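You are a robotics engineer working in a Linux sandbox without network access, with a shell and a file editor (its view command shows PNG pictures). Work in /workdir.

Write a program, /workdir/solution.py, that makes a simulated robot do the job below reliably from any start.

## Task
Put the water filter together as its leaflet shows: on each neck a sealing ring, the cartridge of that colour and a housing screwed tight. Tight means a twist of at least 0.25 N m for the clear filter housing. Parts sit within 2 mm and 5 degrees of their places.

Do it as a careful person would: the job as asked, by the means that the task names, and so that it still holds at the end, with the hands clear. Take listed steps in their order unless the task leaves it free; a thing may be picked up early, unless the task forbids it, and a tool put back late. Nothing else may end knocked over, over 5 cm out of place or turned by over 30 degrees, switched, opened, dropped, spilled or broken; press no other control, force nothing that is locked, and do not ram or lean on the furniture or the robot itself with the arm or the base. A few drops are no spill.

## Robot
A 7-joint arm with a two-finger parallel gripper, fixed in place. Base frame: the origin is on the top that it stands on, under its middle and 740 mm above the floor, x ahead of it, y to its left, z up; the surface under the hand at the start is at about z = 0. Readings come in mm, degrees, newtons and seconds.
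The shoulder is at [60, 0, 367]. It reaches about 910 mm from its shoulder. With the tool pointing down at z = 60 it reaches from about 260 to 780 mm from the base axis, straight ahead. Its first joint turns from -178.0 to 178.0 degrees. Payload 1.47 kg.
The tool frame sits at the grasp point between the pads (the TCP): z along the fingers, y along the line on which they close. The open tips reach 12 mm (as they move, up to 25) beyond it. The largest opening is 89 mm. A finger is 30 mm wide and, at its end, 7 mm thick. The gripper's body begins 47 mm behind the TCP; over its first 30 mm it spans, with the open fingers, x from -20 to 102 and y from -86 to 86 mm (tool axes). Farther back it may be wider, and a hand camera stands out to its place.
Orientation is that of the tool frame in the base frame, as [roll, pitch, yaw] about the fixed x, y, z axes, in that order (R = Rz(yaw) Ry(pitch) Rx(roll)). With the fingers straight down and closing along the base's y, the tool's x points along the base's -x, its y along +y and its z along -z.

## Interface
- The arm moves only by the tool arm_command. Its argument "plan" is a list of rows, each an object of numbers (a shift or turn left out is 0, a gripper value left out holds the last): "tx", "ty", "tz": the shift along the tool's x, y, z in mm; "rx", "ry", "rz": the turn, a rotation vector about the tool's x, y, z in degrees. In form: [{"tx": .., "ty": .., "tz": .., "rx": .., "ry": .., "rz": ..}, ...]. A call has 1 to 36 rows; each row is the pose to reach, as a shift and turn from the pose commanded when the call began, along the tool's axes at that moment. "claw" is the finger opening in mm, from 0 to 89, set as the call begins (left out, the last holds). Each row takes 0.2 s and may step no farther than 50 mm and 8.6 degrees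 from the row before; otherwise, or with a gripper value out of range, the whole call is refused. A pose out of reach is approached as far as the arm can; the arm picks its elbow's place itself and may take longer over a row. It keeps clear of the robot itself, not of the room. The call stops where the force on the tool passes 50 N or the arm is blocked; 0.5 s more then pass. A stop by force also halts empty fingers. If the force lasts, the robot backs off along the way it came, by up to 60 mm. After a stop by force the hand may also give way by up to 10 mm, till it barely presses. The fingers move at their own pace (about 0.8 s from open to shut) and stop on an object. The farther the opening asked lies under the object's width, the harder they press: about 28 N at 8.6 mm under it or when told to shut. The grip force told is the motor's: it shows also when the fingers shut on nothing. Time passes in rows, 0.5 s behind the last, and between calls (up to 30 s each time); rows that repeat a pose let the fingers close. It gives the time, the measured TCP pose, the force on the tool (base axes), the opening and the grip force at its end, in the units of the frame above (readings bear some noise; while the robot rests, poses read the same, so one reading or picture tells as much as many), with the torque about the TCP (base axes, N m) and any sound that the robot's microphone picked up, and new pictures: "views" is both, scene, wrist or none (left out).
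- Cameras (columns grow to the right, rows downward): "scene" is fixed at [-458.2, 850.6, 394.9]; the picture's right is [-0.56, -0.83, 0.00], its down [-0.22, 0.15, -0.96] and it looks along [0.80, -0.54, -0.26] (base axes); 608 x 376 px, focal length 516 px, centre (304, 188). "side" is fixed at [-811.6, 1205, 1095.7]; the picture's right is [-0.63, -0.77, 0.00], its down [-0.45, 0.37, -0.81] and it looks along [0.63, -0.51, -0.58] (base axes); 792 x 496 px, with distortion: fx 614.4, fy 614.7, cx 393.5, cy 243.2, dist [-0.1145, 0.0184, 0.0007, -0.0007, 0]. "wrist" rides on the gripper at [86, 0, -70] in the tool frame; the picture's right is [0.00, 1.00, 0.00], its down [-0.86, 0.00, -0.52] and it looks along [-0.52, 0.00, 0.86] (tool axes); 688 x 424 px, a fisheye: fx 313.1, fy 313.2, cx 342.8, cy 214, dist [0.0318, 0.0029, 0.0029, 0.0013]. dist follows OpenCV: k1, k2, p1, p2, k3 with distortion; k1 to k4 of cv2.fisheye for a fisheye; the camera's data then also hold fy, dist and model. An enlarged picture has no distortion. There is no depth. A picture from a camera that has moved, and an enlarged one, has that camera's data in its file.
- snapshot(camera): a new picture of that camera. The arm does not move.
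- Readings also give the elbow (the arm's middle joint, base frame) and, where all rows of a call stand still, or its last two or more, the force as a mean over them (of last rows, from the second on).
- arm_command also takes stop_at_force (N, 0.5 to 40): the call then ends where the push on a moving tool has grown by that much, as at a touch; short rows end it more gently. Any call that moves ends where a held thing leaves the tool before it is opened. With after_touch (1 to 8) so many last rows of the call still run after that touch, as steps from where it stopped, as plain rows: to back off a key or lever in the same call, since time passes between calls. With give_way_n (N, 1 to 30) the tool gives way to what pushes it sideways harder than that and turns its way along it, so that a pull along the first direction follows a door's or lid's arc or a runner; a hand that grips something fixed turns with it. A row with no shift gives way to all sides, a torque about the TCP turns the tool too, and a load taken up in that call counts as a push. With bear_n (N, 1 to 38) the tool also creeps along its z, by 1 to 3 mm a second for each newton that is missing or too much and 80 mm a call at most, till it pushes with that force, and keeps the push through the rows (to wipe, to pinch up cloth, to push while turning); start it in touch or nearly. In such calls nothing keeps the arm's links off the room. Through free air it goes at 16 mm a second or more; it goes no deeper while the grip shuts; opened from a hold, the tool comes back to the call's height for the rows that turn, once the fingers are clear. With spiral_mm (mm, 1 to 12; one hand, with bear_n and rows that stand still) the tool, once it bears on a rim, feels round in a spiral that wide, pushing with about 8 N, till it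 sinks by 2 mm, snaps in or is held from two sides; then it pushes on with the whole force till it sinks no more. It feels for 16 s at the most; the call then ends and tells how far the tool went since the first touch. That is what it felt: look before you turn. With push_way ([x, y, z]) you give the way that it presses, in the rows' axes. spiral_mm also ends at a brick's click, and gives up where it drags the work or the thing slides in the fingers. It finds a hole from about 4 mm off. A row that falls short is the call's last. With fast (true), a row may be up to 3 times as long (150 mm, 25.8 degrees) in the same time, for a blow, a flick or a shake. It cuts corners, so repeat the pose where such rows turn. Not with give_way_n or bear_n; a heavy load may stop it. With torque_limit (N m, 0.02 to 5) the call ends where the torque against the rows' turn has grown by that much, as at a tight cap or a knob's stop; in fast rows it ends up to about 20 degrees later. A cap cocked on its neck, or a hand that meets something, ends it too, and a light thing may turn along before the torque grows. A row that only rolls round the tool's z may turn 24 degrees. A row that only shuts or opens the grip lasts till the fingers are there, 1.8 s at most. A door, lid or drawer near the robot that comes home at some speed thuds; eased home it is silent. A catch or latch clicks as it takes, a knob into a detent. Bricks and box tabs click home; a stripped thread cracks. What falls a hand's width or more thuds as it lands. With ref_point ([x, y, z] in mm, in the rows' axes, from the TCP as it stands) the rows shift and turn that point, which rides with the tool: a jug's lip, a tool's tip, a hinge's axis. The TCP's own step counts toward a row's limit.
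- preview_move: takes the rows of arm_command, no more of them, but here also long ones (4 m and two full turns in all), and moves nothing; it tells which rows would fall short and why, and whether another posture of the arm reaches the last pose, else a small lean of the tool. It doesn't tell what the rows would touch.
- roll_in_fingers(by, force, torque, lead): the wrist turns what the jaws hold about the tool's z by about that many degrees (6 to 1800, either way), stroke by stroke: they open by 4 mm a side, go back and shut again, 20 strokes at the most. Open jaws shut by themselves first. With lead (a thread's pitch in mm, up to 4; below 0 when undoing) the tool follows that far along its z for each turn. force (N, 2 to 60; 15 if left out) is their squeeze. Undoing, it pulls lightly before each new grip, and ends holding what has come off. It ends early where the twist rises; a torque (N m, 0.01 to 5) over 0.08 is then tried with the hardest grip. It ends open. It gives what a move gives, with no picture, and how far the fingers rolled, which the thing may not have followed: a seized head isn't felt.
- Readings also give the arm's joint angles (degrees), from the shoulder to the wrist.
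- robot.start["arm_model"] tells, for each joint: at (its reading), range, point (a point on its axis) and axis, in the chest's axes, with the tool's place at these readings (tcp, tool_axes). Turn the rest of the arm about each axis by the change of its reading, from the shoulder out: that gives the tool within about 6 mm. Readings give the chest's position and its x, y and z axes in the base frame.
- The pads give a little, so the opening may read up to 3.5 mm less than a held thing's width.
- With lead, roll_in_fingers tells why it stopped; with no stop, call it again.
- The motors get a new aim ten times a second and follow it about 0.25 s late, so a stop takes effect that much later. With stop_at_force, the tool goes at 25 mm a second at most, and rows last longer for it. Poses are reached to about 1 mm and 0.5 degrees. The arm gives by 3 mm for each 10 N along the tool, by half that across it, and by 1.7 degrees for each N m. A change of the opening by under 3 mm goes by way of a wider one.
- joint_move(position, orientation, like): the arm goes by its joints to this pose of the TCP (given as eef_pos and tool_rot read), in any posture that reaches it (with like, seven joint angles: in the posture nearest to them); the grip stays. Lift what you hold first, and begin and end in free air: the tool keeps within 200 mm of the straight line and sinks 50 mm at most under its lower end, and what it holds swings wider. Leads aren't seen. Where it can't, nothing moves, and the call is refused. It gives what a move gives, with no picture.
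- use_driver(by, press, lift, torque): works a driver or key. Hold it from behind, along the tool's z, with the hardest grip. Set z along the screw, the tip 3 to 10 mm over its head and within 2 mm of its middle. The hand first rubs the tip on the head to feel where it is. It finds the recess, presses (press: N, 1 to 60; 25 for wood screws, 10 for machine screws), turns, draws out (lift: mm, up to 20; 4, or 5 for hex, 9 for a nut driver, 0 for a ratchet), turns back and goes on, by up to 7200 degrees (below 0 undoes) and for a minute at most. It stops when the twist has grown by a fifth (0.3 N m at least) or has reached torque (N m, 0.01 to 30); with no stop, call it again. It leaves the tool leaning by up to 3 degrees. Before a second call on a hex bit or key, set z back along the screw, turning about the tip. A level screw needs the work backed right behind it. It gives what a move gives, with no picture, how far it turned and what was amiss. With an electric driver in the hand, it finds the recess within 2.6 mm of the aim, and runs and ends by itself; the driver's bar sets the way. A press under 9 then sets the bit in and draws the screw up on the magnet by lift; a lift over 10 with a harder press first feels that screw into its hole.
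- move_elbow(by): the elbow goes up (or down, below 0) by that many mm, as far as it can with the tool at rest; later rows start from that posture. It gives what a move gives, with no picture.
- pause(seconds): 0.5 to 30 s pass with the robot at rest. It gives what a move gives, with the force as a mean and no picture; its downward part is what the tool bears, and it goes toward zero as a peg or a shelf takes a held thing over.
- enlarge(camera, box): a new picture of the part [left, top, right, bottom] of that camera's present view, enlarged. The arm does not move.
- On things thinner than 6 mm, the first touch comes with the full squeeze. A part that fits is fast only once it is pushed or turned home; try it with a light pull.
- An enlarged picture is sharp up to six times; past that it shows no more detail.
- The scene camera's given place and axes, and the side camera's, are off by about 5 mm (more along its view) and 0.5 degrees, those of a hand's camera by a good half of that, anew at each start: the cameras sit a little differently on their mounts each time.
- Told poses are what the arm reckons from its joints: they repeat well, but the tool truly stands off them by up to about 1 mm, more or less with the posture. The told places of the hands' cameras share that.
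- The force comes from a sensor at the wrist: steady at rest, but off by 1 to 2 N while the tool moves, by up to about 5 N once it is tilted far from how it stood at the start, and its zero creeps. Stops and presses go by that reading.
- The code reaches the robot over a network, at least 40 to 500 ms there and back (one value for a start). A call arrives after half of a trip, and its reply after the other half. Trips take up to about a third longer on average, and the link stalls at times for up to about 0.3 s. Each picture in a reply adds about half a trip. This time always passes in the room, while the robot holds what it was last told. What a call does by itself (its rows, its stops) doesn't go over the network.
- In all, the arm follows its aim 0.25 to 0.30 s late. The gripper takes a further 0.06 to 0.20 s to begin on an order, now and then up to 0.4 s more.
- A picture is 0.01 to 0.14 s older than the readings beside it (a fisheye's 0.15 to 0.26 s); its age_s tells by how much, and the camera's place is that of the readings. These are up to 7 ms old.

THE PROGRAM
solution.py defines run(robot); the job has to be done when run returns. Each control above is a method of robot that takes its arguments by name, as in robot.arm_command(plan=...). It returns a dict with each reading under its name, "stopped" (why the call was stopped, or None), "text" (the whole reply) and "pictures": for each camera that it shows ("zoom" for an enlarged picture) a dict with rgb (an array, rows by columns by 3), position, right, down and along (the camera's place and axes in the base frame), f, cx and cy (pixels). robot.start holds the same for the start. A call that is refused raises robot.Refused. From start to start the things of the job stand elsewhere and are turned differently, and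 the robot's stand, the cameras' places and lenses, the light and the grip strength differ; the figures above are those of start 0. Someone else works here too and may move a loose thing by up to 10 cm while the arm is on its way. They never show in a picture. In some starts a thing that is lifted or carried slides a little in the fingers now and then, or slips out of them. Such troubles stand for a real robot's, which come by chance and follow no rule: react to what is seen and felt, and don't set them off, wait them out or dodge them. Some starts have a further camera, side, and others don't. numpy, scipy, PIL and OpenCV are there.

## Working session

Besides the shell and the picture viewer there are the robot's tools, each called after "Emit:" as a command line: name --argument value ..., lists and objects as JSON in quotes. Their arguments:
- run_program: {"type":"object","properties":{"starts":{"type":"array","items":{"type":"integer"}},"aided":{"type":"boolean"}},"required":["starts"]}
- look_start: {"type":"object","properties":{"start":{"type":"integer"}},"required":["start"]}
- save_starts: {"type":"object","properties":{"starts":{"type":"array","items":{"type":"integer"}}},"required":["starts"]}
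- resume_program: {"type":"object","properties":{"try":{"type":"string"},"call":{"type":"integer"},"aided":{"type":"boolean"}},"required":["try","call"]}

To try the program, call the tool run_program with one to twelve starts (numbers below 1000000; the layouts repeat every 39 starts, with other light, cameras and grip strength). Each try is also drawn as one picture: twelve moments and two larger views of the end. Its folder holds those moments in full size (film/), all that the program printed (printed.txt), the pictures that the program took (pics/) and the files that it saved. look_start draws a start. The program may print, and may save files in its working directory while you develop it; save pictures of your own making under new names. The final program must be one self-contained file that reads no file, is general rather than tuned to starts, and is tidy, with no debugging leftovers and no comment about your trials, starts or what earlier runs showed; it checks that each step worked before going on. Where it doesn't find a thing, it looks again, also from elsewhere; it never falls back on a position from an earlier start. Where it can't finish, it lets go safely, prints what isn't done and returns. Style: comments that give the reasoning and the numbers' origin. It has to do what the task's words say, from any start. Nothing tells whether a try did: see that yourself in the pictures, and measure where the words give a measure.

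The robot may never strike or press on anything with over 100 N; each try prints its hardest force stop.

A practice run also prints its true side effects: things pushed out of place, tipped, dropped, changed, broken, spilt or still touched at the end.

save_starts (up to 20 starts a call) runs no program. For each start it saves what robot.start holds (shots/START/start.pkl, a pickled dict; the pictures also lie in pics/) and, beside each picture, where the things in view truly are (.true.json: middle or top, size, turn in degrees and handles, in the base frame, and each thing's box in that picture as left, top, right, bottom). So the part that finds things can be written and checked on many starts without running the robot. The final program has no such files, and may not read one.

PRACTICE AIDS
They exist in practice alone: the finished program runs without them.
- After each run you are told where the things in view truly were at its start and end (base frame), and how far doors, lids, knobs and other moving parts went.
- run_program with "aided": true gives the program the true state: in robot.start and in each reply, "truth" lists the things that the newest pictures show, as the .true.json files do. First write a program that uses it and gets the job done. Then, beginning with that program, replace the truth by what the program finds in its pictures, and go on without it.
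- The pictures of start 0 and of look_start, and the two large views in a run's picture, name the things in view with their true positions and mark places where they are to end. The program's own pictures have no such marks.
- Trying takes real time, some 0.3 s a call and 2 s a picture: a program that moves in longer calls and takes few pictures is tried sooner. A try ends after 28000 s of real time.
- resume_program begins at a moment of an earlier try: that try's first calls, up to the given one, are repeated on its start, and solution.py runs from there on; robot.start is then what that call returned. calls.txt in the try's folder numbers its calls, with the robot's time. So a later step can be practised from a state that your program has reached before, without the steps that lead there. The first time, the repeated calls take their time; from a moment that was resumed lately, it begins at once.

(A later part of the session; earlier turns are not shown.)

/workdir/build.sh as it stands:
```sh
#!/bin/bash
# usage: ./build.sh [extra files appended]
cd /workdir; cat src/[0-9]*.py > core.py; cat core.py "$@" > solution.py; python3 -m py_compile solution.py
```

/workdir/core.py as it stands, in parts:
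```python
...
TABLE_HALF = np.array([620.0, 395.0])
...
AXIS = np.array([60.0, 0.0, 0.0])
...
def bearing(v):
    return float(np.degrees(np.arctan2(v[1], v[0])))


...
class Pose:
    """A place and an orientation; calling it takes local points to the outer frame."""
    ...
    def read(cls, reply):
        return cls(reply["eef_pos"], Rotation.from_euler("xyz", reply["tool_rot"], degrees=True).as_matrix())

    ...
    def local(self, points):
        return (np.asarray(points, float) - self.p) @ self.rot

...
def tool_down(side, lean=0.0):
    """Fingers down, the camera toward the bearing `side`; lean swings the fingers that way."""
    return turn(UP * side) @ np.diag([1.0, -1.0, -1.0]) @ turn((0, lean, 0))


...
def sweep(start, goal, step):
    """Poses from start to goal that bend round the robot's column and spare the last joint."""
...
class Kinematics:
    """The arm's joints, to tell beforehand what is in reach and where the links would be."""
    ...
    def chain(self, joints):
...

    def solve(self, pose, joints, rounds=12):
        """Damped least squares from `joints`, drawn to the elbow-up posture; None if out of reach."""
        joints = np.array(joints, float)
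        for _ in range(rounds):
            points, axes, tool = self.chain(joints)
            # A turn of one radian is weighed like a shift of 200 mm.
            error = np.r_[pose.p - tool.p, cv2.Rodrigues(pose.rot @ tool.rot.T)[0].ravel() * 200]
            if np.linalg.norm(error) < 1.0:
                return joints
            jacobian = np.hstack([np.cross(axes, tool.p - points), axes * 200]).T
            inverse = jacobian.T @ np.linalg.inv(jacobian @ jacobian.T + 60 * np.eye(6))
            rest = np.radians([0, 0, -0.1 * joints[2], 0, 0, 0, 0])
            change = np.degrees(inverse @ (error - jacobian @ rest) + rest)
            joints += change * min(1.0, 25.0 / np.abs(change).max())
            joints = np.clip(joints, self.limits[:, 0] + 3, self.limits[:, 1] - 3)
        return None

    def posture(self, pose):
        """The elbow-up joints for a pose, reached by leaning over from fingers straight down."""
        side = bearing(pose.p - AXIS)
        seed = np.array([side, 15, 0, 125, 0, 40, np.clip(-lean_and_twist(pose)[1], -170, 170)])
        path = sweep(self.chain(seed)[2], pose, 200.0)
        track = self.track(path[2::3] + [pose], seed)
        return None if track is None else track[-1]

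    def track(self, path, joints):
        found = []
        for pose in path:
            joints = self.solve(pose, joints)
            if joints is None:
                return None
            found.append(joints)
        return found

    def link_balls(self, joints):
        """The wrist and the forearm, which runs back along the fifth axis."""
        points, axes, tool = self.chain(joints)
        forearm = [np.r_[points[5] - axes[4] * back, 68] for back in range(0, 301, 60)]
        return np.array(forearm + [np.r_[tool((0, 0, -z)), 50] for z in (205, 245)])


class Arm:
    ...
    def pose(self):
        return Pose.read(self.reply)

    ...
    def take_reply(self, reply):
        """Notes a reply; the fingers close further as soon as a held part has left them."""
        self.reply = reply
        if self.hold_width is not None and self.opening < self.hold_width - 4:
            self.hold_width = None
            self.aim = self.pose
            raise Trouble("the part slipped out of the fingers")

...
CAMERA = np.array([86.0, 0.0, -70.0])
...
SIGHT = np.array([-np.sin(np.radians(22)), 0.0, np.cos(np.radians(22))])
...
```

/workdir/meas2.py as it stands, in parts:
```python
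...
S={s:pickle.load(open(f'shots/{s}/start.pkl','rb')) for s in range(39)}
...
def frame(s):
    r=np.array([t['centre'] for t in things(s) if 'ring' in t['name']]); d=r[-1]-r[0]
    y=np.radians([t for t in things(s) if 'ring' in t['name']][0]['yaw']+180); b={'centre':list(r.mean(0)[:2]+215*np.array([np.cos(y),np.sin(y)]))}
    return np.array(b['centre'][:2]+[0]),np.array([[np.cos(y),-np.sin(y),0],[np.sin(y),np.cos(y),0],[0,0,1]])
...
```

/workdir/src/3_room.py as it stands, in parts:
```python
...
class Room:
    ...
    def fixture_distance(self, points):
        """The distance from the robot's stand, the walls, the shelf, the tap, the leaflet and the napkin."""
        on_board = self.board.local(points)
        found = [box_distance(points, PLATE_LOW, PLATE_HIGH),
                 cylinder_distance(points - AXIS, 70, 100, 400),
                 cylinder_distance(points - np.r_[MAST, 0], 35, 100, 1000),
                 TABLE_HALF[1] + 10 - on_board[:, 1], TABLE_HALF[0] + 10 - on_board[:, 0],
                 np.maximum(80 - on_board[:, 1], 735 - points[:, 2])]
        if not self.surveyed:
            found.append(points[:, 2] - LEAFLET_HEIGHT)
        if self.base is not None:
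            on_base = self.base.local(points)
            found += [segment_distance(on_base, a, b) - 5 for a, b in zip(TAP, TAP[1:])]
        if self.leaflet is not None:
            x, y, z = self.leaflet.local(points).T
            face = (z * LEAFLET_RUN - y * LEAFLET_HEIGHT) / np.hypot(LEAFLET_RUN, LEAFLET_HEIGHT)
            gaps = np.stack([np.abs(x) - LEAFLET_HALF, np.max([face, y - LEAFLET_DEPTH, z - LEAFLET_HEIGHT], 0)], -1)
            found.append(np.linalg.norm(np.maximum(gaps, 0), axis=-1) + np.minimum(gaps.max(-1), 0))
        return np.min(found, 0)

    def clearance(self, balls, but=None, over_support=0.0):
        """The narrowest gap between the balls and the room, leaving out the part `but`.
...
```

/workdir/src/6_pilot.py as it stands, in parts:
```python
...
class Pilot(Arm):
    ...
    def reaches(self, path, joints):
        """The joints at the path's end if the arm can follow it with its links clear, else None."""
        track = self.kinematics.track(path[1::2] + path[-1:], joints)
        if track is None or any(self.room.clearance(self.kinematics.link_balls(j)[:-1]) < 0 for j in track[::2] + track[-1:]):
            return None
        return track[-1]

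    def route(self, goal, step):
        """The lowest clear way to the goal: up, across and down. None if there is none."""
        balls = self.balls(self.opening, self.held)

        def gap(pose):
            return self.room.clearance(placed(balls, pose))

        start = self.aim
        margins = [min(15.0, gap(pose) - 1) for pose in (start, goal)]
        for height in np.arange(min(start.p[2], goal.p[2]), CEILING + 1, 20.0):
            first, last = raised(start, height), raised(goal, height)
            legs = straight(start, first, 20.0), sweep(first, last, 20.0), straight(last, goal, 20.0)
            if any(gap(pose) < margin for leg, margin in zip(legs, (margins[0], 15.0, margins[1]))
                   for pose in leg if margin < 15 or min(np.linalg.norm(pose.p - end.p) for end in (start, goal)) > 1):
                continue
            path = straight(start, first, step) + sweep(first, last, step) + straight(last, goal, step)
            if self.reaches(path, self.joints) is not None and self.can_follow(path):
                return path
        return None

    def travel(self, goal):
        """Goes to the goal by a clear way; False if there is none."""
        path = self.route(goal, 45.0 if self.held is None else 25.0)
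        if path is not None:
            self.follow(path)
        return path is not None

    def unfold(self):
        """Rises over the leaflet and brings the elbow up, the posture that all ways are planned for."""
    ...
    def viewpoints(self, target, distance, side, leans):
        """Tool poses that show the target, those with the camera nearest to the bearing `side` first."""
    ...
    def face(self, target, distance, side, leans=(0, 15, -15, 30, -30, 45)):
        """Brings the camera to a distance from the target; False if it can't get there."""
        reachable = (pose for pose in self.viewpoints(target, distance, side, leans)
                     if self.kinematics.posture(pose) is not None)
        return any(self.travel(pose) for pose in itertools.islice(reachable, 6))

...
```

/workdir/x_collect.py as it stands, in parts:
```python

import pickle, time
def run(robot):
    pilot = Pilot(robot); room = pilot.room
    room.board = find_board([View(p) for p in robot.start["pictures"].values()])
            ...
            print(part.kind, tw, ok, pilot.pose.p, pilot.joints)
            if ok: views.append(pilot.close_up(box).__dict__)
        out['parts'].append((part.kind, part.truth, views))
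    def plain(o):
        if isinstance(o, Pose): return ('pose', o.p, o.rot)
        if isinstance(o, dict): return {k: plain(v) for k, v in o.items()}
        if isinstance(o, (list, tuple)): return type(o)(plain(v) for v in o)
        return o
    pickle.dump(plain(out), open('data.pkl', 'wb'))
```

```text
truly, at the end (base frame, mm): red sealing ring middle [328.0, 68.0, 22.0], turned 45.0 degrees; white filter cartridge middle [247.0, -264.0, 52.0], turned 120.0 degrees; red sealing ring middle [395.0, 1.0, 22.0], turned 45.0 degrees; black filter cartridge middle [206.0, -383.0, 52.0], turned 47.0 degrees; red sealing ring middle [462.0, -67.0, 22.0], turned 45.0 degrees; orange filter cartridge middle [-137.0, -294.0, 40.0], turned -21.0 degrees; clear filter housing middle [335.0, -108.0, 63.0], turned -128.0 degrees; clear filter housing middle [350.0, 162.0, 63.0], turned -162.0 degrees; clear filter housing middle [552.0, -27.0, 63.0], turned 180.0 degrees; red napkin middle [595.0, 225.0, 15.0], its own corners [[657.0, 217.0, 1.0], [659.0, 142.0, 1.0], [492.0, 189.0, 6.0], [610.0, 355.0, 1.0]], 35% lying open; filter base middle [186.0, -115.0, 79.0], turned -135.0 degrees; green parts board middle [243.0, -151.0, 10.0], turned -135.0 degrees
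board [ 244.03927305 -144.4177226     0.        ] -135.10188128257502 [-109.4  -52.2   72.1  129.3   50.2   78.4  119.2]
unfolded [-20.8 -13.6  -0.2 122.5   0.   71.1   0. ] [ 440.  -145.6  379.7]
(-380, -130) True [384.1 194.2 313.9] [ 11.  -32.6  20.  154.   18.   38.2 -13.3] 3.3
(-380, 130) True [562.2  28.4 313.9] [-10.5  -5.2  13.6 131.9   2.2  33.1  -1.9] 1.9
(-130, 100) True [ 365.9 -109.5  314.8] [-22.6 -45.1   3.1 162.7   3.2  42.5  -2.3] 2.3
(-130, -100) True [304.9  21.1 315.1] [ -5.4 -53.3   8.9 160.6   8.   67.5  -7.5] 1.9
(120, -30) True [ 150.8 -245.6  315.7] [-52.4 -49.9 -14.9 158.3 -13.   66.1  11.9] 3.0
(150, 130) True [ 210.5 -304.6  315.5] [-49.  -42.2 -14.8 160.1 -16.   41.8  11.8] 1.9
(370, 100) True [  52.  -433.9  315.1] [-61.6 -21.2 -29.  144.6 -18.1  35.1  13.2] 2.2
(370, -100) True [ -71.5 -296.   315.1] [-99.8 -46.6 -14.4 162.6 -16.4  43.8  12.2] 3.3
base -110 True [279.3 -83.5 159.1] [-93.7 -32.5  86.5 151.6  21.3  62.3 136.9]
base 0 True [ 261.3 -131.   164.5] [-77.9  -1.9  45.  148.3   1.3  63.   -1.2]
base 110 True [ 225.3 -166.8  159.7] [ -76.2   -3.6   21.5  152.    14.3   60.3 -167.4]
orange -50 True [-130.1 -293.3  165.5] [-136.7   -4.8   14.   153.     2.2   31.8   44.3]
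orange 50 True [-138.8 -287.2  165.5] [-135.    -4.8   10.6  153.2    1.5   31.6  -47.1]
black -50 True [ 208.6 -376.8  177.6] [-112.2    3.8   43.6  141.5   -4.7   35.9   49.5]
black 50 True [ 198.8 -381.   177.1] [-120.1    4.3   49.8  141.7   -5.8   35.5  -41.3]
white -50 True [ 247.8 -257.5  177. ] [-110.7  -23.4   61.2  156.9   32.9   39.8   21.6]
white 50 True [ 239.2 -263.1  176.8] [-94.7 -16.5  42.  158.3  18.7  35.6 -59.6]
housing -50 True [ 331.2 -101.8  187.6] [-78.4 -40.3  63.6 160.2  47.4  51.7  10.7]
housing 50 True [ 327.8 -111.4  187.7] [-64.2 -28.2  46.4 162.1  30.5  42.3 -68.6]
housing -50 True [547.5 -21.8 187.3] [-121.9  -32.4  115.1  120.9   38.6   51.1   18.7]
housing 50 True [546.4 -32.1 187.5] [-135.6  -22.5  129.9  122.5   24.    45.2  -62.6]
ring -50 True [321.3  70.8 146.3] [-126.2   20.6  133.9  167.5  -29.8   30.8   66.6]
ring 50 True [324.7  61.4 146.7] [-113.8   28.4  116.3  166.   -45.9   36.5  -14. ]
housing -50 True [342.7 163.7 186.9] [-109.3   17.1  137.   156.2  -19.2   38.    60. ]
housing 50 True [347.8 154.5 187.8] [-95.8  23.5 120.8 155.3 -31.4  41.6 -22.3]

start 0: the program crashed; ended at 22 s after 15 calls; force stops 0; side effects: pressed on wallx- with the arm or base; picture: runs/014_start0/film.png
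truly, at the start (base frame, mm): red sealing ring middle [184.0, 530.0, 22.0], turned 90.0 degrees; white filter cartridge middle [384.0, 108.0, 52.0], turned 119.0 degrees; red sealing ring middle [279.0, 530.0, 22.0], turned 90.0 degrees; black filter cartridge middle [264.0, 60.0, 52.0], turned -94.0 degrees; red sealing ring middle [374.0, 530.0, 22.0], turned 90.0 degrees; orange filter cartridge middle [247.0, -81.0, 40.0], turned 91.0 degrees; clear filter housing middle [99.0, 533.0, 51.0], turned 123.0 degrees; clear filter housing middle [330.0, 618.0, 63.0], turned 112.0 degrees; clear filter housing middle [378.0, 316.0, 63.0], turned -161.0 degrees; filter base middle [213.0, 300.0, 79.0], turned -90.0 degrees; green parts board middle [279.0, 315.0, 10.0], turned -90.0 degrees
truly, at the end (base frame, mm): red sealing ring middle [184.0, 530.0, 22.0], turned 90.0 degrees; white filter cartridge middle [384.0, 108.0, 52.0], turned 119.0 degrees; red sealing ring middle [279.0, 530.0, 22.0], turned 90.0 degrees; black filter cartridge middle [264.0, 60.0, 52.0], turned -94.0 degrees; red sealing ring middle [374.0, 530.0, 22.0], turned 90.0 degrees; orange filter cartridge middle [247.0, -81.0, 40.0], turned 91.0 degrees; clear filter housing middle [99.0, 533.0, 51.0], turned 123.0 degrees; clear filter housing middle [330.0, 618.0, 63.0], turned 112.0 degrees; clear filter housing middle [378.0, 316.0, 63.0], turned -161.0 degrees; filter base middle [213.0, 300.0, 79.0], turned -90.0 degrees; green parts board middle [279.0, 315.0, 10.0], turned -90.0 degrees; filter leaflet middle [549.0, 270.0, 133.0], turned -89.0 degrees
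board [276.92768874 318.29116339   0.        ] -89.80866682024728 [ 74.    6.9   5.9 117.2  -0.9  56.  -99.7]
unfolded [ 73.4   4.3   6.4 113.1  -0.6  62.7 -99.9] [148.2 481.9 320.1]
(-380, -130) True [140.3 655.7 314.3] [85.2 23.9 -2.6 94.1  1.5 42.2 -1. ] 3.4
(-380, 130) True [386.4 660.5 315. ] [67.8 41.2 -6.5 67.   5.5 52.2 -2.6] 2.3
(-130, 100) True [351.6 414.  314.5] [ 67.9  -4.5 -12.9 131.   -2.1  33.6   1.6] 2.8
(-130, -100) True [165.3 406.4 314.8] [ 79.7 -21.6  -4.2 147.4  -2.9  34.2   2.3] 2.0
Traceback (most recent call last):
  File "solution.py", line 711, in run
    ok = pilot.face(target, 410, bearing(target - AXIS), (20, 5, -10))
  File "solution.py", line 678, in face
    return any(self.travel(pose) for pose in itertools.islice(reachable, 6))
  File "solution.py", line 678, in <genexpr>
    return any(self.travel(pose) for pose in itertools.islice(reachable, 6))
               ~~~~~~~~~~~^^^^^^
  File "solution.py", line 644, in travel
    self.follow(path)
    ~~~~~~~~~~~^^^^^^
  File "solution.py", line 363, in follow
    raise Trouble("the arm did not arrive: %s" % (stopped or "it fell short"))
<run_path>.Trouble: the arm did not arrive: stopped in row 8: the arm was blocked (forearm on something outside); the commanded pose is now the measured one

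start 31: the program ran to its end; ended at 94 s after 73 calls; force stops 0; side effects: none; picture: runs/014_start31/film.png
truly, at the start (base frame, mm): red sealing ring middle [530.0, -184.0, 22.0], turned 0.0 degrees; white filter cartridge middle [-100.0, -253.0, 16.0], turned 85.0 degrees; red sealing ring middle [530.0, -279.0, 22.0], turned 0.0 degrees; black filter cartridge middle [309.0, -403.0, 52.0], turned 28.0 degrees; red sealing ring middle [530.0, -374.0, 22.0], turned 0.0 degrees; orange filter cartridge middle [274.0, -336.0, 52.0], turned -51.0 degrees; clear filter housing middle [659.0, -35.0, 26.0], turned 8.0 degrees; clear filter housing middle [626.0, -305.0, 63.0], turned 173.0 degrees; clear filter housing middle [719.0, -475.0, 25.0], turned -49.0 degrees; filter base middle [300.0, -213.0, 79.0], turned 180.0 degrees; filter leaflet middle [347.0, -549.0, 133.0], turned 179.0 degrees; green parts board middle [315.0, -279.0, 10.0], turned 180.0 degrees
truly, at the end (base frame, mm): red sealing ring middle [530.0, -184.0, 22.0], turned 0.0 degrees; white filter cartridge middle [-100.0, -253.0, 16.0], turned 85.0 degrees; red sealing ring middle [530.0, -279.0, 22.0], turned 0.0 degrees; black filter cartridge middle [309.0, -403.0, 52.0], turned 28.0 degrees; red sealing ring middle [530.0, -374.0, 22.0], turned 0.0 degrees; orange filter cartridge middle [274.0, -336.0, 52.0], turned -51.0 degrees; clear filter housing middle [659.0, -35.0, 26.0], turned 8.0 degrees; clear filter housing middle [626.0, -305.0, 63.0], turned 173.0 degrees; clear filter housing middle [719.0, -475.0, 25.0], turned -49.0 degrees; red napkin middle [830.0, -262.0, 15.0], its own corners [[868.0, -311.0, 1.0], [816.0, -365.0, 1.0], [731.0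, -214.0, 6.0], [932.0, -180.0, 1.0]], 35% lying open; filter base middle [300.0, -213.0, 79.0], turned 180.0 degrees; green parts board middle [315.0, -279.0, 10.0], turned 180.0 degrees
board [ 317.05887504 -277.06781459    0.        ] 179.98581440583686 [-65.5 -16.2   5.2 130.4   1.6  65.7 118.7]
unfolded [-65.5 -16.2   5.2 130.4   1.6  65.7 118.7] [ 255.8 -336.5  345.7]
(370, -100) False [ 255.8 -336.5  345.7] [-65.5 -16.2   5.2 130.4   1.6  65.7 118.7] 1.0
(370, 100) True [ -40.7 -335.7  315. ] [-93.6 -39.  -13.3 158.8 -13.7  39.9  10.3] 4.3
(150, 130) True [ 156.7 -365.7  314.8] [-76.2 -30.9   1.1 154.4   0.7  36.8  -0.3] 2.1
(120, -30) True [ 216.6 -281.9  314.9] [-68.  -33.1   6.3 150.1   4.3  57.8  -3.5] 2.4
(-130, -100) True [ 408.7 -159.   314.7] [-44.  -31.5  19.6 153.4  17.   37.4 -12.4] 2.0
(-130, 100) True [ 416.  -348.   314.6] [-59.1  -6.3  14.6 133.    3.4  33.   -2.7] 2.2
(-380, 130) True [ 661.3 -384.7  314.4] [-45.8  36.6  18.7  76.3 -14.5  49.4   7.6] 2.4
(-380, -130) True [ 655.7 -138.1  314.4] [-40.1  16.6  29.3 107.4 -12.8  38.6   8.4] 2.7
base -110 True [ 334.4 -215.6  179.4] [-52.6  -7.5  14.8 152.8   3.7  34.5 102.9]
base 0 True [ 325.7 -216.   180.1] [-46.8  -8.7   8.  153.9   2.1  34.7  -1.5]
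base 110 True [ 328.1 -224.   180.2] [ -36.1   -7.4   -3.9  152.6   -1.    34.7 -105.2]
white -50 True [ -64.7 -254.4  136.4] [-92.3 -11.3 -19.2 167.  -55.4  27.8 -58.4]
white 50 True [-135.4 -251.2  136.6] [-94.2   5.1 -40.8 147.6  25.5  45.2  26.3]
black -50 True [ 311.1 -395.9  176.4] [-58.6  13.1   1.1 127.8  -0.6  39.3  46.2]
black 50 True [ 302.  -401.8  176.9] [-72.2  13.2  13.5 128.1  -5.1  38.9 -42. ]
orange -50 True [ 275.7 -329.1  177.1] [-62.6   0.8   6.  144.1  -0.6  34.9  46.2]
orange 50 True [ 267.4 -334.9  176.8] [-61.8   0.9   3.6 144.   -0.4  35.  -45.3]
housing -50 True [ 701.4 -438.8  143.3] [-31.5  78.7  -2.9  25.3  -6.2  63.5  36.2]
housing 50 True [ 678.3 -470.5  143.3] [-42.4  78.6  12.6  26.   -4.2  63.2 -33.7]
housing -50 True [ 623.6 -298.3  188.1] [-23.   40.9  -6.6  82.    5.1  57.1  42.5]
housing 50 True [ 618.4 -307.8  187.6] [-35.7  41.1   9.3  82.1  -7.4  57.2 -41.3]
ring -50 True [ 526.9 -178.1  146.6] [-16.3  21.5  -4.7 121.7   3.   36.9  43.3]
ring 50 True [ 522.7 -187.3  146.6] [-33.4  21.8  11.5 121.7  -7.2  37.2 -40.5]
housing -50 True [654.  -29.9 150.7] [-3.6 36.1  0.7 96.6 -0.3 47.4 45.5]
housing 50 True [653.7 -40.3 150.5] [-19.7  37.7  18.8  96.3 -15.3  48.5 -36.1]

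start 4: the program ran to its end; ended at 87 s after 73 calls; force stops 0; side effects: none; picture: runs/014_start4/film.png
truly, at the start (base frame, mm): red sealing ring middle [184.0, 430.0, 22.0], turned 90.0 degrees; white filter cartridge middle [262.0, -214.0, 16.0], turned 172.0 degrees; red sealing ring middle [279.0, 430.0, 22.0], turned 90.0 degrees; black filter cartridge middle [381.0, -10.0, 52.0], turned 175.0 degrees; red sealing ring middle [374.0, 430.0, 22.0], turned 90.0 degrees; orange filter cartridge middle [366.0, -154.0, 52.0], turned 154.0 degrees; clear filter housing middle [311.0, 292.0, 63.0], turned -43.0 degrees; clear filter housing middle [192.0, 507.0, 63.0], turned 147.0 degrees; clear filter housing middle [524.0, 634.0, 26.0], turned 94.0 degrees; filter leaflet middle [564.0, 225.0, 133.0], turned -90.0 degrees; green parts board middle [279.0, 215.0, 10.0], turned -90.0 degrees; filter base middle [213.0, 200.0, 79.0], turned -90.0 degrees
truly, at the end (base frame, mm): red sealing ring middle [184.0, 430.0, 22.0], turned 90.0 degrees; white filter cartridge middle [262.0, -214.0, 16.0], turned 172.0 degrees; red sealing ring middle [279.0, 430.0, 22.0], turned 90.0 degrees; black filter cartridge middle [381.0, -10.0, 52.0], turned 175.0 degrees; red sealing ring middle [374.0, 430.0, 22.0], turned 90.0 degrees; orange filter cartridge middle [366.0, -154.0, 52.0], turned 154.0 degrees; clear filter housing middle [311.0, 292.0, 63.0], turned -43.0 degrees; clear filter housing middle [192.0, 507.0, 63.0], turned 147.0 degrees; clear filter housing middle [524.0, 634.0, 26.0], turned 94.0 degrees; red napkin middle [262.0, 730.0, 15.0], its own corners [[311.0, 768.0, 1.0], [365.0, 716.0, 1.0], [214.0, 631.0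, 6.0], [180.0, 832.0, 1.0]], 35% lying open; filter base middle [213.0, 200.0, 79.0], turned -90.0 degrees; green parts board middle [279.0, 215.0, 10.0], turned -90.0 degrees
board [280.41248579 222.31883207   0.        ] -90.47424613926329 [  29.     5.    10.4  116.6   -1.    58.5 -140.3]
unfolded [  28.8    3.5   10.5  114.    -0.7   62.5 -140.5] [437.3 306.5 320.4]
(-380, -130) True [146.9 561.2 314.8] [ 51.7   7.6  30.3 118.2  -6.5  35.1   4.4] 3.4
(-380, 130) True [392.6 564.4 314.8] [ 43.5  23.8  18.8  95.7 -11.1  42.    7. ] 2.4
(-130, 100) True [352.6 320.  314.3] [ 33.4 -19.1  14.  144.9   8.5  34.   -6.4] 2.1
(-130, -100) True [167.9 312.2 314.9] [ 55.5 -44.8  15.5 161.4  17.5  43.2 -13.2] 2.0
(120, -30) True [284.7 121.3 315.2] [ 25.3 -50.    2.6 159.4   2.3  65.6  -2. ] 2.6
(150, 130) True [367.3  62.4 314.4] [ 13.5 -48.3  -2.2 164.3  -2.3  44.1   1.6] 2.0
(370, 100) True [ 338.1 -131.1  315.1] [-14.8 -50.9 -10.6 164.9 -12.4  46.    9.1] 2.2
(370, -100) False [ 338.1 -131.1  315.1] [-14.8 -50.9 -10.6 164.9 -12.4  46.    9.1] 0.1
base -110 True [214.7 233.9 179.6] [ 19.9 -27.   41.9 164.5  28.3  39.9  85.5]
base 0 True [215.9 225.4 179.4] [ 38.4 -24.3  19.9 166.7  13.3  37.   -9.3]
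base 110 True [224.8 228.5 179.2] [  55.2  -21.2   -1.1  165.5   -0.8   35.7 -105.5]
white -50 True [ 262.6 -177.9  135.4] [-18.  -16.  -24.3 171.9 -67.5  23.3 -67.4]
white 50 True [ 260.9 -249.9  135.7] [-16.8   8.  -40.1 144.4  22.2  48.6  16.7]
orange -50 True [ 363.3 -146.6  176.8] [ -4.6  -9.8 -22.1 155.1  -6.7  34.2  51.1]
orange 50 True [ 358.9 -156.9  176.5] [  7.5 -11.  -36.7 154.9 -11.7  34.4 -37.3]
black -50 True [375.7  -4.7 176.3] [  8.3 -13.3  -9.7 159.2  -4.4  34.1  49.2]
black 50 True [375.2 -15.2 176.3] [ 18.7 -14.2 -23.  159.2  -9.9  34.3 -38.7]
housing -50 True [303.8 291.7 187.8] [ 36.2  -3.1  14.  146.2   1.2  36.9  44.7]
housing 50 True [312.  284.6 187.5] [ 37.7  -3.   10.9 146.2   1.   36.7 -46.6]
housing -50 True [484.9 627.6 144.2] [61.7 70.  -7.4 40.7 -5.2 60.  53.3]
housing 50 True [529.6 594.4 144.4] [ 40.9  71.1  21.   40.7  -9.4  60.3 -48.5]
ring -50 True [177.3 425.6 146.6] [ 63.4  13.   10.9 134.8  -4.4  32.3  48.8]
ring 50 True [187.5 424.1 146.7] [ 51.7  14.   21.1 134.3  -9.1  32.9 -39.1]
housing -50 True [185.1 503.4 187.9] [ 66.8  19.9   9.8 115.9  -4.7  44.5  48.9]
housing 50 True [195.6 500.7 188.1] [ 54.   21.   22.1 115.9 -11.1  44.9 -37.7]
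```

```bash
cd /workdir
cat > t_ik.py <<'E'
from core import *
import meas2,re
np.set_printoptions(suppress=True,precision=0,linewidth=150)
def seq(run):
    out=[]
    for l in open(run+'/printed.txt'):
        m=re.findall(r'\[([^\]]*)\]',l)
        if 'True' in l and len(m)==2: out.append(np.array(m[1].split(),float))
    return out
def solve(k,pose,j,W,g):
    j=j.copy()
    for _ in range(12):
        points,axes,tool=k.chain(j)
        e=np.r_[pose.p-tool.p,cv2.Rodrigues(pose.rot@tool.rot.T)[0].ravel()*200]
        if np.linalg.norm(e)<1: break
        J=np.hstack([np.cross(axes,tool.p-points),axes*200]).T
        inv=(W[:,None]*J.T)@np.linalg.inv(J@(W[:,None]*J.T)+60*np.eye(6))
        rest=np.radians([0,0,-g*j[2],0,0,0,0])
        j+=np.degrees(inv@(e-J@rest)+rest)
    return j
for W in ([1,1,1,1,1,1,1],[1,1,1,1,1,1,3],[.5,1,1,1,1,1,1],[1,1,1,1,3,3,3]):
  errs=[]
  for s in (29,6,32,26,2,38):
    k=Kinematics(meas2.S[s]); Q=seq(f'runs/014_start{s}')
    for a,b in zip(Q,Q[1:]):
        A,B=k.chain(a)[2],k.chain(b)[2]; j=a
        for p in sweep(A,B,40): j=solve(k,p,j,np.array(W,float),0)
        errs.append((j[2]-b[2],b[2]-a[2],np.linalg.norm(k.chain(j)[0][3]-k.chain(b)[0][3])))
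  e=np.abs(errs); print(W,e.mean(0),np.percentile(e,90,axis=0),e.max(0))
E
python3 t_ik.py; ls runs/014_start0/film
```

```text
[1, 1, 1, 1, 1, 1, 1] [ 2. 17.  6.] [ 4. 33.  6.] [ 42. 101. 131.]
[1, 1, 1, 1, 1, 1, 3] [ 8. 17. 26.] [17. 33. 53.] [ 58. 101. 231.]
[0.5, 1, 1, 1, 1, 1, 1] [ 5. 17. 16.] [13. 33. 37.] [ 57. 101. 234.]
[1, 1, 1, 1, 3, 3, 3] [ 7. 17. 24.] [17. 33. 47.] [ 58. 101. 232.]
00_0s.png
01_0s.png
02_6s.png
03_6s.png
04_6s.png
05_13s.png
06_13s.png
07_22s.png
08_22s.png
09_22s.png
10_22s.png
11_22s.png
```

```bash
cd /workdir && python3 - <<'E'
s=open('src/2_arm.py').read()
s=s.replace('''    def solve(self, pose, joints, rounds=12):
        """Damped least squares from `joints`, drawn to the elbow-up posture; None if out of reach."""
        joints = np.array(joints, float)
        for _ in range(rounds):
''','''    def solve(self, pose, joints, elbow_pull=0.0):
        """The least change of the joints that reaches the pose, as the arm itself picks it; else None."""
        joints = np.array(joints, float)
        for _ in range(12):
''')
s=s.replace("-0.1 * joints[2]","-elbow_pull * joints[2]")
s=s.replace("track = self.track(path[2::3] + [pose], seed)","track = self.track(path[2::3] + [pose], seed, 0.2)")
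s=s.replace('''    def track(self, path, joints):
        found = []
        for pose in path:
            joints = self.solve(pose, joints)''','''    def track(self, path, joints, elbow_pull=0.0):
        found = []
        for pose in path:
            joints = self.solve(pose, joints, elbow_pull)''')
s=s.replace('''        """The wrist and the forearm, which runs back along the fifth axis."""
        points, axes, tool = self.chain(joints)
        forearm = [np.r_[points[5] - axes[4] * back, 68] for back in range(0, 301, 60)]
        return np.array(forearm + [np.r_[tool((0, 0, -z)), 50] for z in (205, 245)])
''','''        """The wrist, the forearm, which runs back along the fifth axis, and the elbow."""
        points, axes, tool = self.chain(joints)
        wrist = [np.r_[tool((0, 0, -z)), 50] for z in (205, 245)]
        forearm = [np.r_[points[5] - axes[4] * back, 65] for back in range(0, 301, 60)]
        return np.array(wrist + forearm + [np.r_[points[3], 90]])
''')
open('src/2_arm.py','w').write(s)
E
./build.sh; python3 - <<'E'
from core import *
import meas2
np.set_printoptions(suppress=True,precision=0,linewidth=150)
k=Kinematics(meas2.S[0]); o,R=meas2.frame(0); B=Pose(o,R)
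j=np.array([79.7,-21.6,-4.2,147.4,-2.9,34.2,2.3]); A=k.chain(j)[2]
t=B((120,-30,0))
for lean in (20,5):
    rot=tool_down(bearing(t-AXIS),lean); G=Pose(t-rot@(CAMERA+SIGHT*410),rot); print(G.p)
    for q in k.track(sweep(A,G,45),j) or []:
        p,a,_=k.chain(q); print(q,B.local(p[3]),B.local(p[5]-a[4]*342))
E
```

```text
[219. 164. 315.]
[ 77. -30.  -4. 153.  -5.  37.   4.] [ 413. -237.  647.] [ 372. -223.  712.]
[ 74. -38.  -4. 159.  -7.  40.   6.] [ 452. -254.  629.] [ 416. -237.  696.]
[ 71. -48.  -5. 164.  -8.  45.   7.] [ 489. -275.  602.] [ 459. -258.  671.]
[ 67. -58.  -6. 168.  -9.  51.   8.] [ 521. -302.  566.] [ 500. -285.  638.]
[ 61. -69.  -7. 171. -11.  58.   9.] [ 542. -336.  521.] [ 531. -319.  596.]
[ 56. -78.  -9. 174. -12.  65.  10.] [ 548. -369.  477.] [ 548. -355.  554.]
[277. 224. 315.]
[ 77. -26.  -6. 149.  -3.  40.   2.] [ 397. -232.  653.] [ 357. -215.  717.]
[ 74. -30.  -8. 151.  -4.  46.   3.] [ 416. -240.  646.] [ 381. -220.  713.]
[ 70. -33. -10. 152.  -6.  51.   4.] [ 428. -251.  640.] [ 399. -227.  708.]
[ 65. -35. -12. 152.  -8.  56.   6.] [ 435. -262.  636.] [ 411. -235.  704.]
[ 61. -36. -14. 151. -10.  59.   8.] [ 436. -272.  634.] [ 416. -243.  702.]
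```

View /workdir/runs/014_start0/film/11_22s.png

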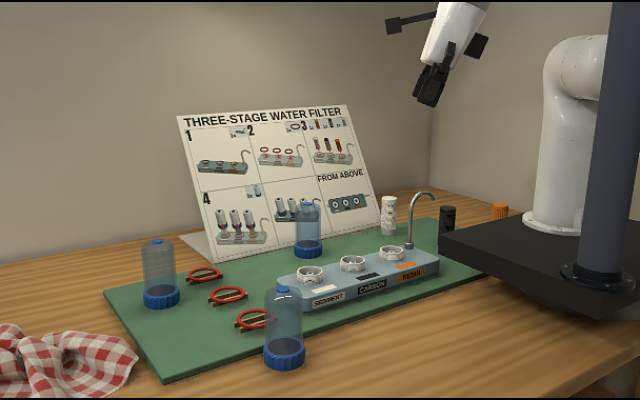

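```bash
cd /workdir && python3 - <<'E'
s=open('src/6_pilot.py').read()
s=s.replace('''        if track is None or any(self.room.clearance(self.kinematics.link_balls(j)[:-1]) < 0 for j in track[::2] + track[-1:]):
            return None
''','''        if track is None or any(self.room.clearance(self.kinematics.link_balls(j)) < 10 for j in track):
            return None
''')
s=s.replace('''        """Goes to the goal by a clear way; False if there is none."""
''','''        """Goes to the goal by a clear way; False if there is none."""
        # Left alone, the elbow drifts sideways from move to move.
        if abs(self.joints[2]) > 25:
            j0 = self.joints; t0 = self.reply["time"]; p0 = self.pose.p
            self.take_reply(self.robot.move_elbow(by=200))
            LOG.append(('elbow', j0[:3], self.joints[:3], self.reply["time"] - t0, self.pose.p - p0, self.reply['text'][:100]))
''')
s=s.replace('''        reachable = (pose for pose in self.viewpoints(target, distance, side, leans)
                     if self.kinematics.posture(pose) is not None)
''','''        reachable = filter(self.comfortable, self.viewpoints(target, distance, side, leans))
''')
s=s.replace('''    def route(self''','''    def comfortable(self, pose):
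        """Whether the elbow-up posture reaches the pose, its links clear and its elbow not far back."""
        joints = self.kinematics.posture(pose)
        return joints is not None and joints[1] > -50 and self.room.clearance(self.kinematics.link_balls(joints)) > 15

    def route(self''')
open('src/6_pilot.py','w').write(s)
s=open('src/3_room.py').read()
s=s.replace("TABLE_HALF[1] + 10 - on_board[:, 1], TABLE_HALF[0] + 10 - on_board[:, 0]","TABLE_HALF[1] - on_board[:, 1], TABLE_HALF[0] - on_board[:, 0]")
open('src/3_room.py','w').write(s)
s=open('x_collect.py').read()
s=s.replace("import pickle, time","import pickle, time\nLOG = []\ndef print(*a): LOG.append(a)")
s=s.replace("    pickle.dump(plain(out)","    open('log.txt','w').write('\\n'.join(' '.join(map(str,l)) for l in LOG))\n    pickle.dump(plain(out)")
s=s.replace("(20, 5, -10)","(20, 5, -10, -25)")
open('x_collect.py','w').write(s)
E
./build.sh x_collect.py
```

```text
(no output)
```

Emit:
run_program --starts '[39,104,68]' --aided true

```text
start 39: the program ran to its end; ended at 112 s after 83 calls; force stops 0; side effects: none; picture: runs/015_start39/film.png
truly, at the start (base frame, mm): red sealing ring middle [184.0, 530.0, 22.0], turned 90.0 degrees; white filter cartridge middle [384.0, 108.0, 52.0], turned 119.0 degrees; red sealing ring middle [279.0, 530.0, 22.0], turned 90.0 degrees; black filter cartridge middle [264.0, 60.0, 52.0], turned -94.0 degrees; red sealing ring middle [374.0, 530.0, 22.0], turned 90.0 degrees; orange filter cartridge middle [247.0, -81.0, 40.0], turned 91.0 degrees; clear filter housing middle [99.0, 533.0, 51.0], turned 123.0 degrees; clear filter housing middle [330.0, 618.0, 63.0], turned 112.0 degrees; clear filter housing middle [378.0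, 316.0, 63.0], turned -161.0 degrees
truly, at the end (base frame, mm): red sealing ring middle [184.0, 530.0, 22.0], turned 90.0 degrees; white filter cartridge middle [384.0, 108.0, 52.0], turned 119.0 degrees; red sealing ring middle [279.0, 530.0, 22.0], turned 90.0 degrees; black filter cartridge middle [264.0, 60.0, 52.0], turned -94.0 degrees; red sealing ring middle [374.0, 530.0, 22.0], turned 90.0 degrees; orange filter cartridge middle [247.0, -81.0, 40.0], turned 91.0 degrees; clear filter housing middle [99.0, 533.0, 51.0], turned 123.0 degrees; clear filter housing middle [330.0, 618.0, 63.0], turned 112.0 degrees; clear filter housing middle [378.0, 316.0, 63.0], turned -161.0 degrees; filter base middle [213.0, 300.0, 79.0], turned -90.0 degrees; green parts board middle [279.0, 315.0, 10.0], turned -90.0 degrees; red napkin middle [262.0, 830.0, 15.0], its own corners [[311.0, 868.0, 1.0], [365.0, 816.0, 1.0], [214.0, 731.0, 6.0], [180.0, 932.0, 1.0]], 35% lying open

start 104: the program ran to its end; ended at 113 s after 70 calls; force stops 0; side effects: none; picture: runs/015_start104/film.png
truly, at the start (base frame, mm): red sealing ring middle [363.0, 103.0, 22.0], turned 45.0 degrees; white filter cartridge middle [122.0, -307.0, 52.0], turned -170.0 degrees; red sealing ring middle [431.0, 36.0, 22.0], turned 45.0 degrees; black filter cartridge middle [221.0, -308.0, 52.0], turned 143.0 degrees; red sealing ring middle [498.0, -31.0, 22.0], turned 45.0 degrees; orange filter cartridge middle [28.0, -474.0, 16.0], turned -41.0 degrees; clear filter housing middle [320.0, 257.0, 25.0], turned 43.0 degrees; clear filter housing middle [472.0, 130.0, 63.0], turned -105.0 degrees; clear filter housing middle [364.0, -158.0, 63.0],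 turned 112.0 degrees; filter base middle [222.0, -80.0, 79.0], turned -135.0 degrees; red napkin middle [631.0, 260.0, 15.0], its own corners [[693.0, 252.0, 1.0], [694.0, 177.0, 1.0], [527.0, 224.0, 6.0], [645.0, 390.0, 1.0]], 35% lying open; green parts board middle [279.0, -116.0, 10.0], turned -135.0 degrees
truly, at the end (base frame, mm): red sealing ring middle [363.0, 103.0, 22.0], turned 45.0 degrees; white filter cartridge middle [122.0, -307.0, 52.0], turned -170.0 degrees; red sealing ring middle [431.0, 36.0, 22.0], turned 45.0 degrees; black filter cartridge middle [221.0, -308.0, 52.0], turned 143.0 degrees; red sealing ring middle [498.0, -31.0, 22.0], turned 45.0 degrees; orange filter cartridge middle [28.0, -474.0, 16.0], turned -41.0 degrees; clear filter housing middle [320.0, 257.0, 25.0], turned 43.0 degrees; clear filter housing middle [472.0, 130.0, 63.0], turned -105.0 degrees; clear filter housing middle [364.0, -158.0, 63.0], turned 112.0 degrees; red napkin middle [631.0, 260.0, 15.0], its own corners [[693.0, 252.0, 1.0], [694.0, 177.0, 1.0], [527.0, 224.0, 6.0], [645.0, 390.0, 1.0]], 35% lying open; filter base middle [222.0, -80.0, 79.0], turned -135.0 degrees; green parts board middle [279.0, -116.0, 10.0], turned -135.0 degrees

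start 68: the program ran to its end; ended at 97 s after 36 calls; force stops 0; side effects: none; picture: runs/015_start68/film.png
truly, at the start (base frame, mm): red sealing ring middle [280.0, -184.0, 22.0], turned 0.0 degrees; white filter cartridge middle [-195.0, -416.0, 52.0], turned 133.0 degrees; red sealing ring middle [280.0, -279.0, 22.0], turned 0.0 degrees; black filter cartridge middle [82.0, -304.0, 52.0], turned 20.0 degrees; red sealing ring middle [280.0, -374.0, 22.0], turned 0.0 degrees; orange filter cartridge middle [-355.0, -336.0, 16.0], turned -91.0 degrees; clear filter housing middle [364.0, -85.0, 51.0], turned -134.0 degrees; clear filter housing middle [178.0, -380.0, 63.0], turned -147.0 degrees; clear filter housing middle [372.0, -426.0, 63.0], turned -177.0 degrees; filter leaflet middle [59.0, -561.0, 133.0], turned -179.0 degrees; filter base middle [50.0, -213.0, 79.0], turned -180.0 degrees; green parts board middle [65.0, -279.0, 10.0], turned -180.0 degrees
truly, at the end (base frame, mm): red sealing ring middle [280.0, -184.0, 22.0], turned 0.0 degrees; white filter cartridge middle [-195.0, -416.0, 52.0], turned 133.0 degrees; red sealing ring middle [280.0, -279.0, 22.0], turned 0.0 degrees; black filter cartridge middle [82.0, -304.0, 52.0], turned 20.0 degrees; red sealing ring middle [280.0, -374.0, 22.0], turned 0.0 degrees; orange filter cartridge middle [-355.0, -336.0, 16.0], turned -91.0 degrees; clear filter housing middle [364.0, -85.0, 51.0], turned -134.0 degrees; clear filter housing middle [178.0, -380.0, 63.0], turned -147.0 degrees; clear filter housing middle [372.0, -426.0, 63.0], turned -177.0 degrees; red napkin middle [580.0, -262.0, 15.0], its own corners [[618.0, -311.0, 1.0], [566.0, -365.0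, 1.0], [481.0, -214.0, 6.0], [682.0, -180.0, 1.0]], 35% lying open; filter base middle [50.0, -213.0, 79.0], turned -180.0 degrees; green parts board middle [65.0, -279.0, 10.0], turned -180.0 degrees
```

```bash
cd /workdir; grep -h elbow runs/015_start39/log.txt runs/015_start104/log.txt | cut -c1-110 | head -24; echo; cut -c1-130 runs/015_start68/log.txt
```

```text
elbow [ 51.2 -41.4 -25.6] [ 46.2 -40.1 -20.9] 1.3999999999999986 [-0.2  0.  -0.1] time: 20.9
elbow [ 30.9 -28.  -36.4] [ 21.9 -25.6 -28.6] 1.3999999999999986 [-0.1 -0.2 -0.3] time: 24.9
elbow [-34.9 -19.2  26.9] [-34.9 -19.3  26.9] 1.2000000000000028 [ 0.  -0.4  0.1] time: 50.2
elbow [-10.8 -10.8  31.6] [-10.8 -10.8  31.6] 1.2999999999999972 [-0.1  0.   0. ] time: 70.0
elbow [ 7.9  9.5 37.7] [ 7.9  9.5 37.7] 1.2999999999999972 [-0.1  0.2 -0.1] time: 78.7
elbow [-2.5 11.1 46.9] [-2.5 11.1 46.9] 1.2000000000000028 [0. 0. 0.] time: 83.8
elbow [51.3 50.9 25.3] [56.4 49.4 16.7] 1.4000000000000057 [ 0.5 -0.5 -0.1] time: 88.7
elbow [46.7 52.3 31.5] [46.7 52.3 31.5] 1.6000000000000085 [0. 0. 0.] time: 94.2
elbow [42.1 33.7 37.1] [69.7 27.6  7. ] 1.5999999999999943 [0.2 0.  0.2] time: 103.8
elbow [ -4.1 -70.  -56.1] [-64.7 -34.  -12.2] 2.400000000000002 [ 0.2 -0.3  0.6] time: 23.6
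elbow [-73.2  40.  -31.6] [-78.7  38.1 -24.7] 1.6000000000000014 [0.1 0.  0.1] time: 44.4
elbow [-54.7 -16.3 -27.1] [-54.7 -16.3 -27.1] 1.5 [0. 0. 0.] time: 64.5
elbow [-8.8  5.3 27. ] [-8.8  5.3 27. ] 1.5 [ 0.  -0.1  0. ] time: 86.7
elbow [-13.9   5.6  30.7] [-13.9   5.6  30.7] 1.6000000000000085 [0.1 0.  0. ] time: 92.4
elbow [-16.9  -9.2  39.2] [-16.9  -9.2  39.2] 1.5 [0. 0. 0.] time: 98.0
elbow [-5.6 -8.1 25.1] [-5.6 -8.1 25.1] 1.6000000000000085 [-0.1  0.   0. ] time: 103.7
elbow [-0.8 -0.2 46.5] [-0.9 -0.2 46.5] 1.5 [ 0.  -0.1 -0.1] time: 108.7

board [  62.27660949 -286.29719771    0.        ] -179.3354164849329 [-66.6 -12.7   5.1 124.6   1.3  67.9 118.1]
unfolded [-66.6 -12.7   5.1 124.6   1.3  67.9 118.1] [ 259.2 -359.2  362. ]
(-380, -130) True [ 397.7 -147.1  314.6] [-20.9 -32.8  -5.3 155.4   5.6  38.4 -22.8] 6.0
(-380, 130) True [ 414.4 -381.2  314.6] [-3.610e+01 -1.800e+00 -1.100e+01  1.282e+02 -3.000e-01  3.360e+01
  1.000e-01] 3.5
(-130, 100) True [ 206.5 -422.4  314.6] [-47.3  -7.6 -22.9 128.   -3.6  54.1   2.9] 3.3
(-130, -100) True [ 172.7 -223.6  314.7] [ -29.4  -40.9  -39.1  146.6   -7.8   79.2 -121.4] 6.1
elbow [-29.4 -40.9 -39.1] [-55.9 -32.5 -16.6] 2.6000000000000014 [0.6 0.2 0.4] time: 27.5
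eef_pos: [173.3, -223.4, 315.1]
tool_rot: [-180.0, -20.0, 65.2]
force: [0.1, 0.0, -0.1]
t
(120, -30) False [ 173.3 -223.4  315.1] [ -55.9  -32.5  -16.6  146.7    5.5   78.8 -135.8] 2.8
(150, 130) False [ 173.3 -223.4  315.1] [ -55.9  -32.5  -16.6  146.7    5.5   78.8 -135.8] 1.5
(370, 100) False [ 173.3 -223.4  315.1] [ -55.9  -32.5  -16.6  146.7    5.5   78.8 -135.8] 1.5
(370, -100) False [ 173.3 -223.4  315.1] [ -55.9  -32.5  -16.6  146.7    5.5   78.8 -135.8] 1.4
base -110 False [ 173.3 -223.4  315.1] [ -55.9  -32.5  -16.6  146.7    5.5   78.8 -135.8]
base 0 False [ 173.3 -223.4  315.1] [ -55.9  -32.5  -16.6  146.7    5.5   78.8 -135.8]
base 110 False [ 173.3 -223.4  315.1] [ -55.9  -32.5  -16.6  146.7    5.5   78.8 -135.8]
orange -50 False [ 173.3 -223.4  315.1] [ -55.9  -32.5  -16.6  146.7    5.5   78.8 -135.8]
orange 50 False [ 173.3 -223.4  315.1] [ -55.9  -32.5  -16.6  146.7    5.5   78.8 -135.8]
white -50 False [ 173.3 -223.4  315.1] [ -55.9  -32.5  -16.6  146.7    5.5   78.8 -135.8]
white 50 False [ 173.3 -223.4  315.1] [ -55.9  -32.5  -16.6  146.7    5.5   78.8 -135.8]
black -50 False [ 173.3 -223.4  315.1] [ -55.9  -32.5  -16.6  146.7    5.5   78.8 -135.8]
black 50 False [ 173.3 -223.4  315.1] [ -55.9  -32.5  -16.6  146.7    5.5   78.8 -135.8]
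housing -50 False [ 173.3 -223.4  315.1] [ -55.9  -32.5  -16.6  146.7    5.5   78.8 -135.8]
housing 50 True [ 171.7 -376.7  188.1] [-68.   -0.8  -5.5 143.6   0.   37.3 -45.8]
housing -50 True [ 373.  -418.3  187.4] [-52.1  20.3  -1.2 115.    0.5  44.8  45.4]
housing 50 True [ 364.6 -424.9  187.5] [-64.2  20.7  10.5 114.9  -5.5  44.9 -41.6]
ring -50 True [ 278.9 -176.9  146.8] [-55.  -14.1  18.4 166.5   9.6  27.6  39.3]
ring 50 True [ 272.6 -184.1  147.2] [-4.12e+01 -1.39e+01  4.00e-01  1.67e+02  1.00e-01  2.69e+01 -4.61e+01]
housing -50 True [360.5 -78.5 176. ] [-40.8 -15.7  28.2 159.9  13.3  34.8  36.4]
elbow [-40.8 -15.7  28.2] [-40.8 -15.7  28.2] 2.299999999999997 [-0.1  0.  -0.1] time: 91.5
eef_pos: [360.4, -78.5, 175.9]
tool_rot: [180.0, 0.2, -60.8]
force: [0.4, -0.2, 0.1]
torq
housing 50 True [357.2 -88.1 175.5] [-27.  -14.5  11.4 160.5   5.1  33.7 -49.4]
```

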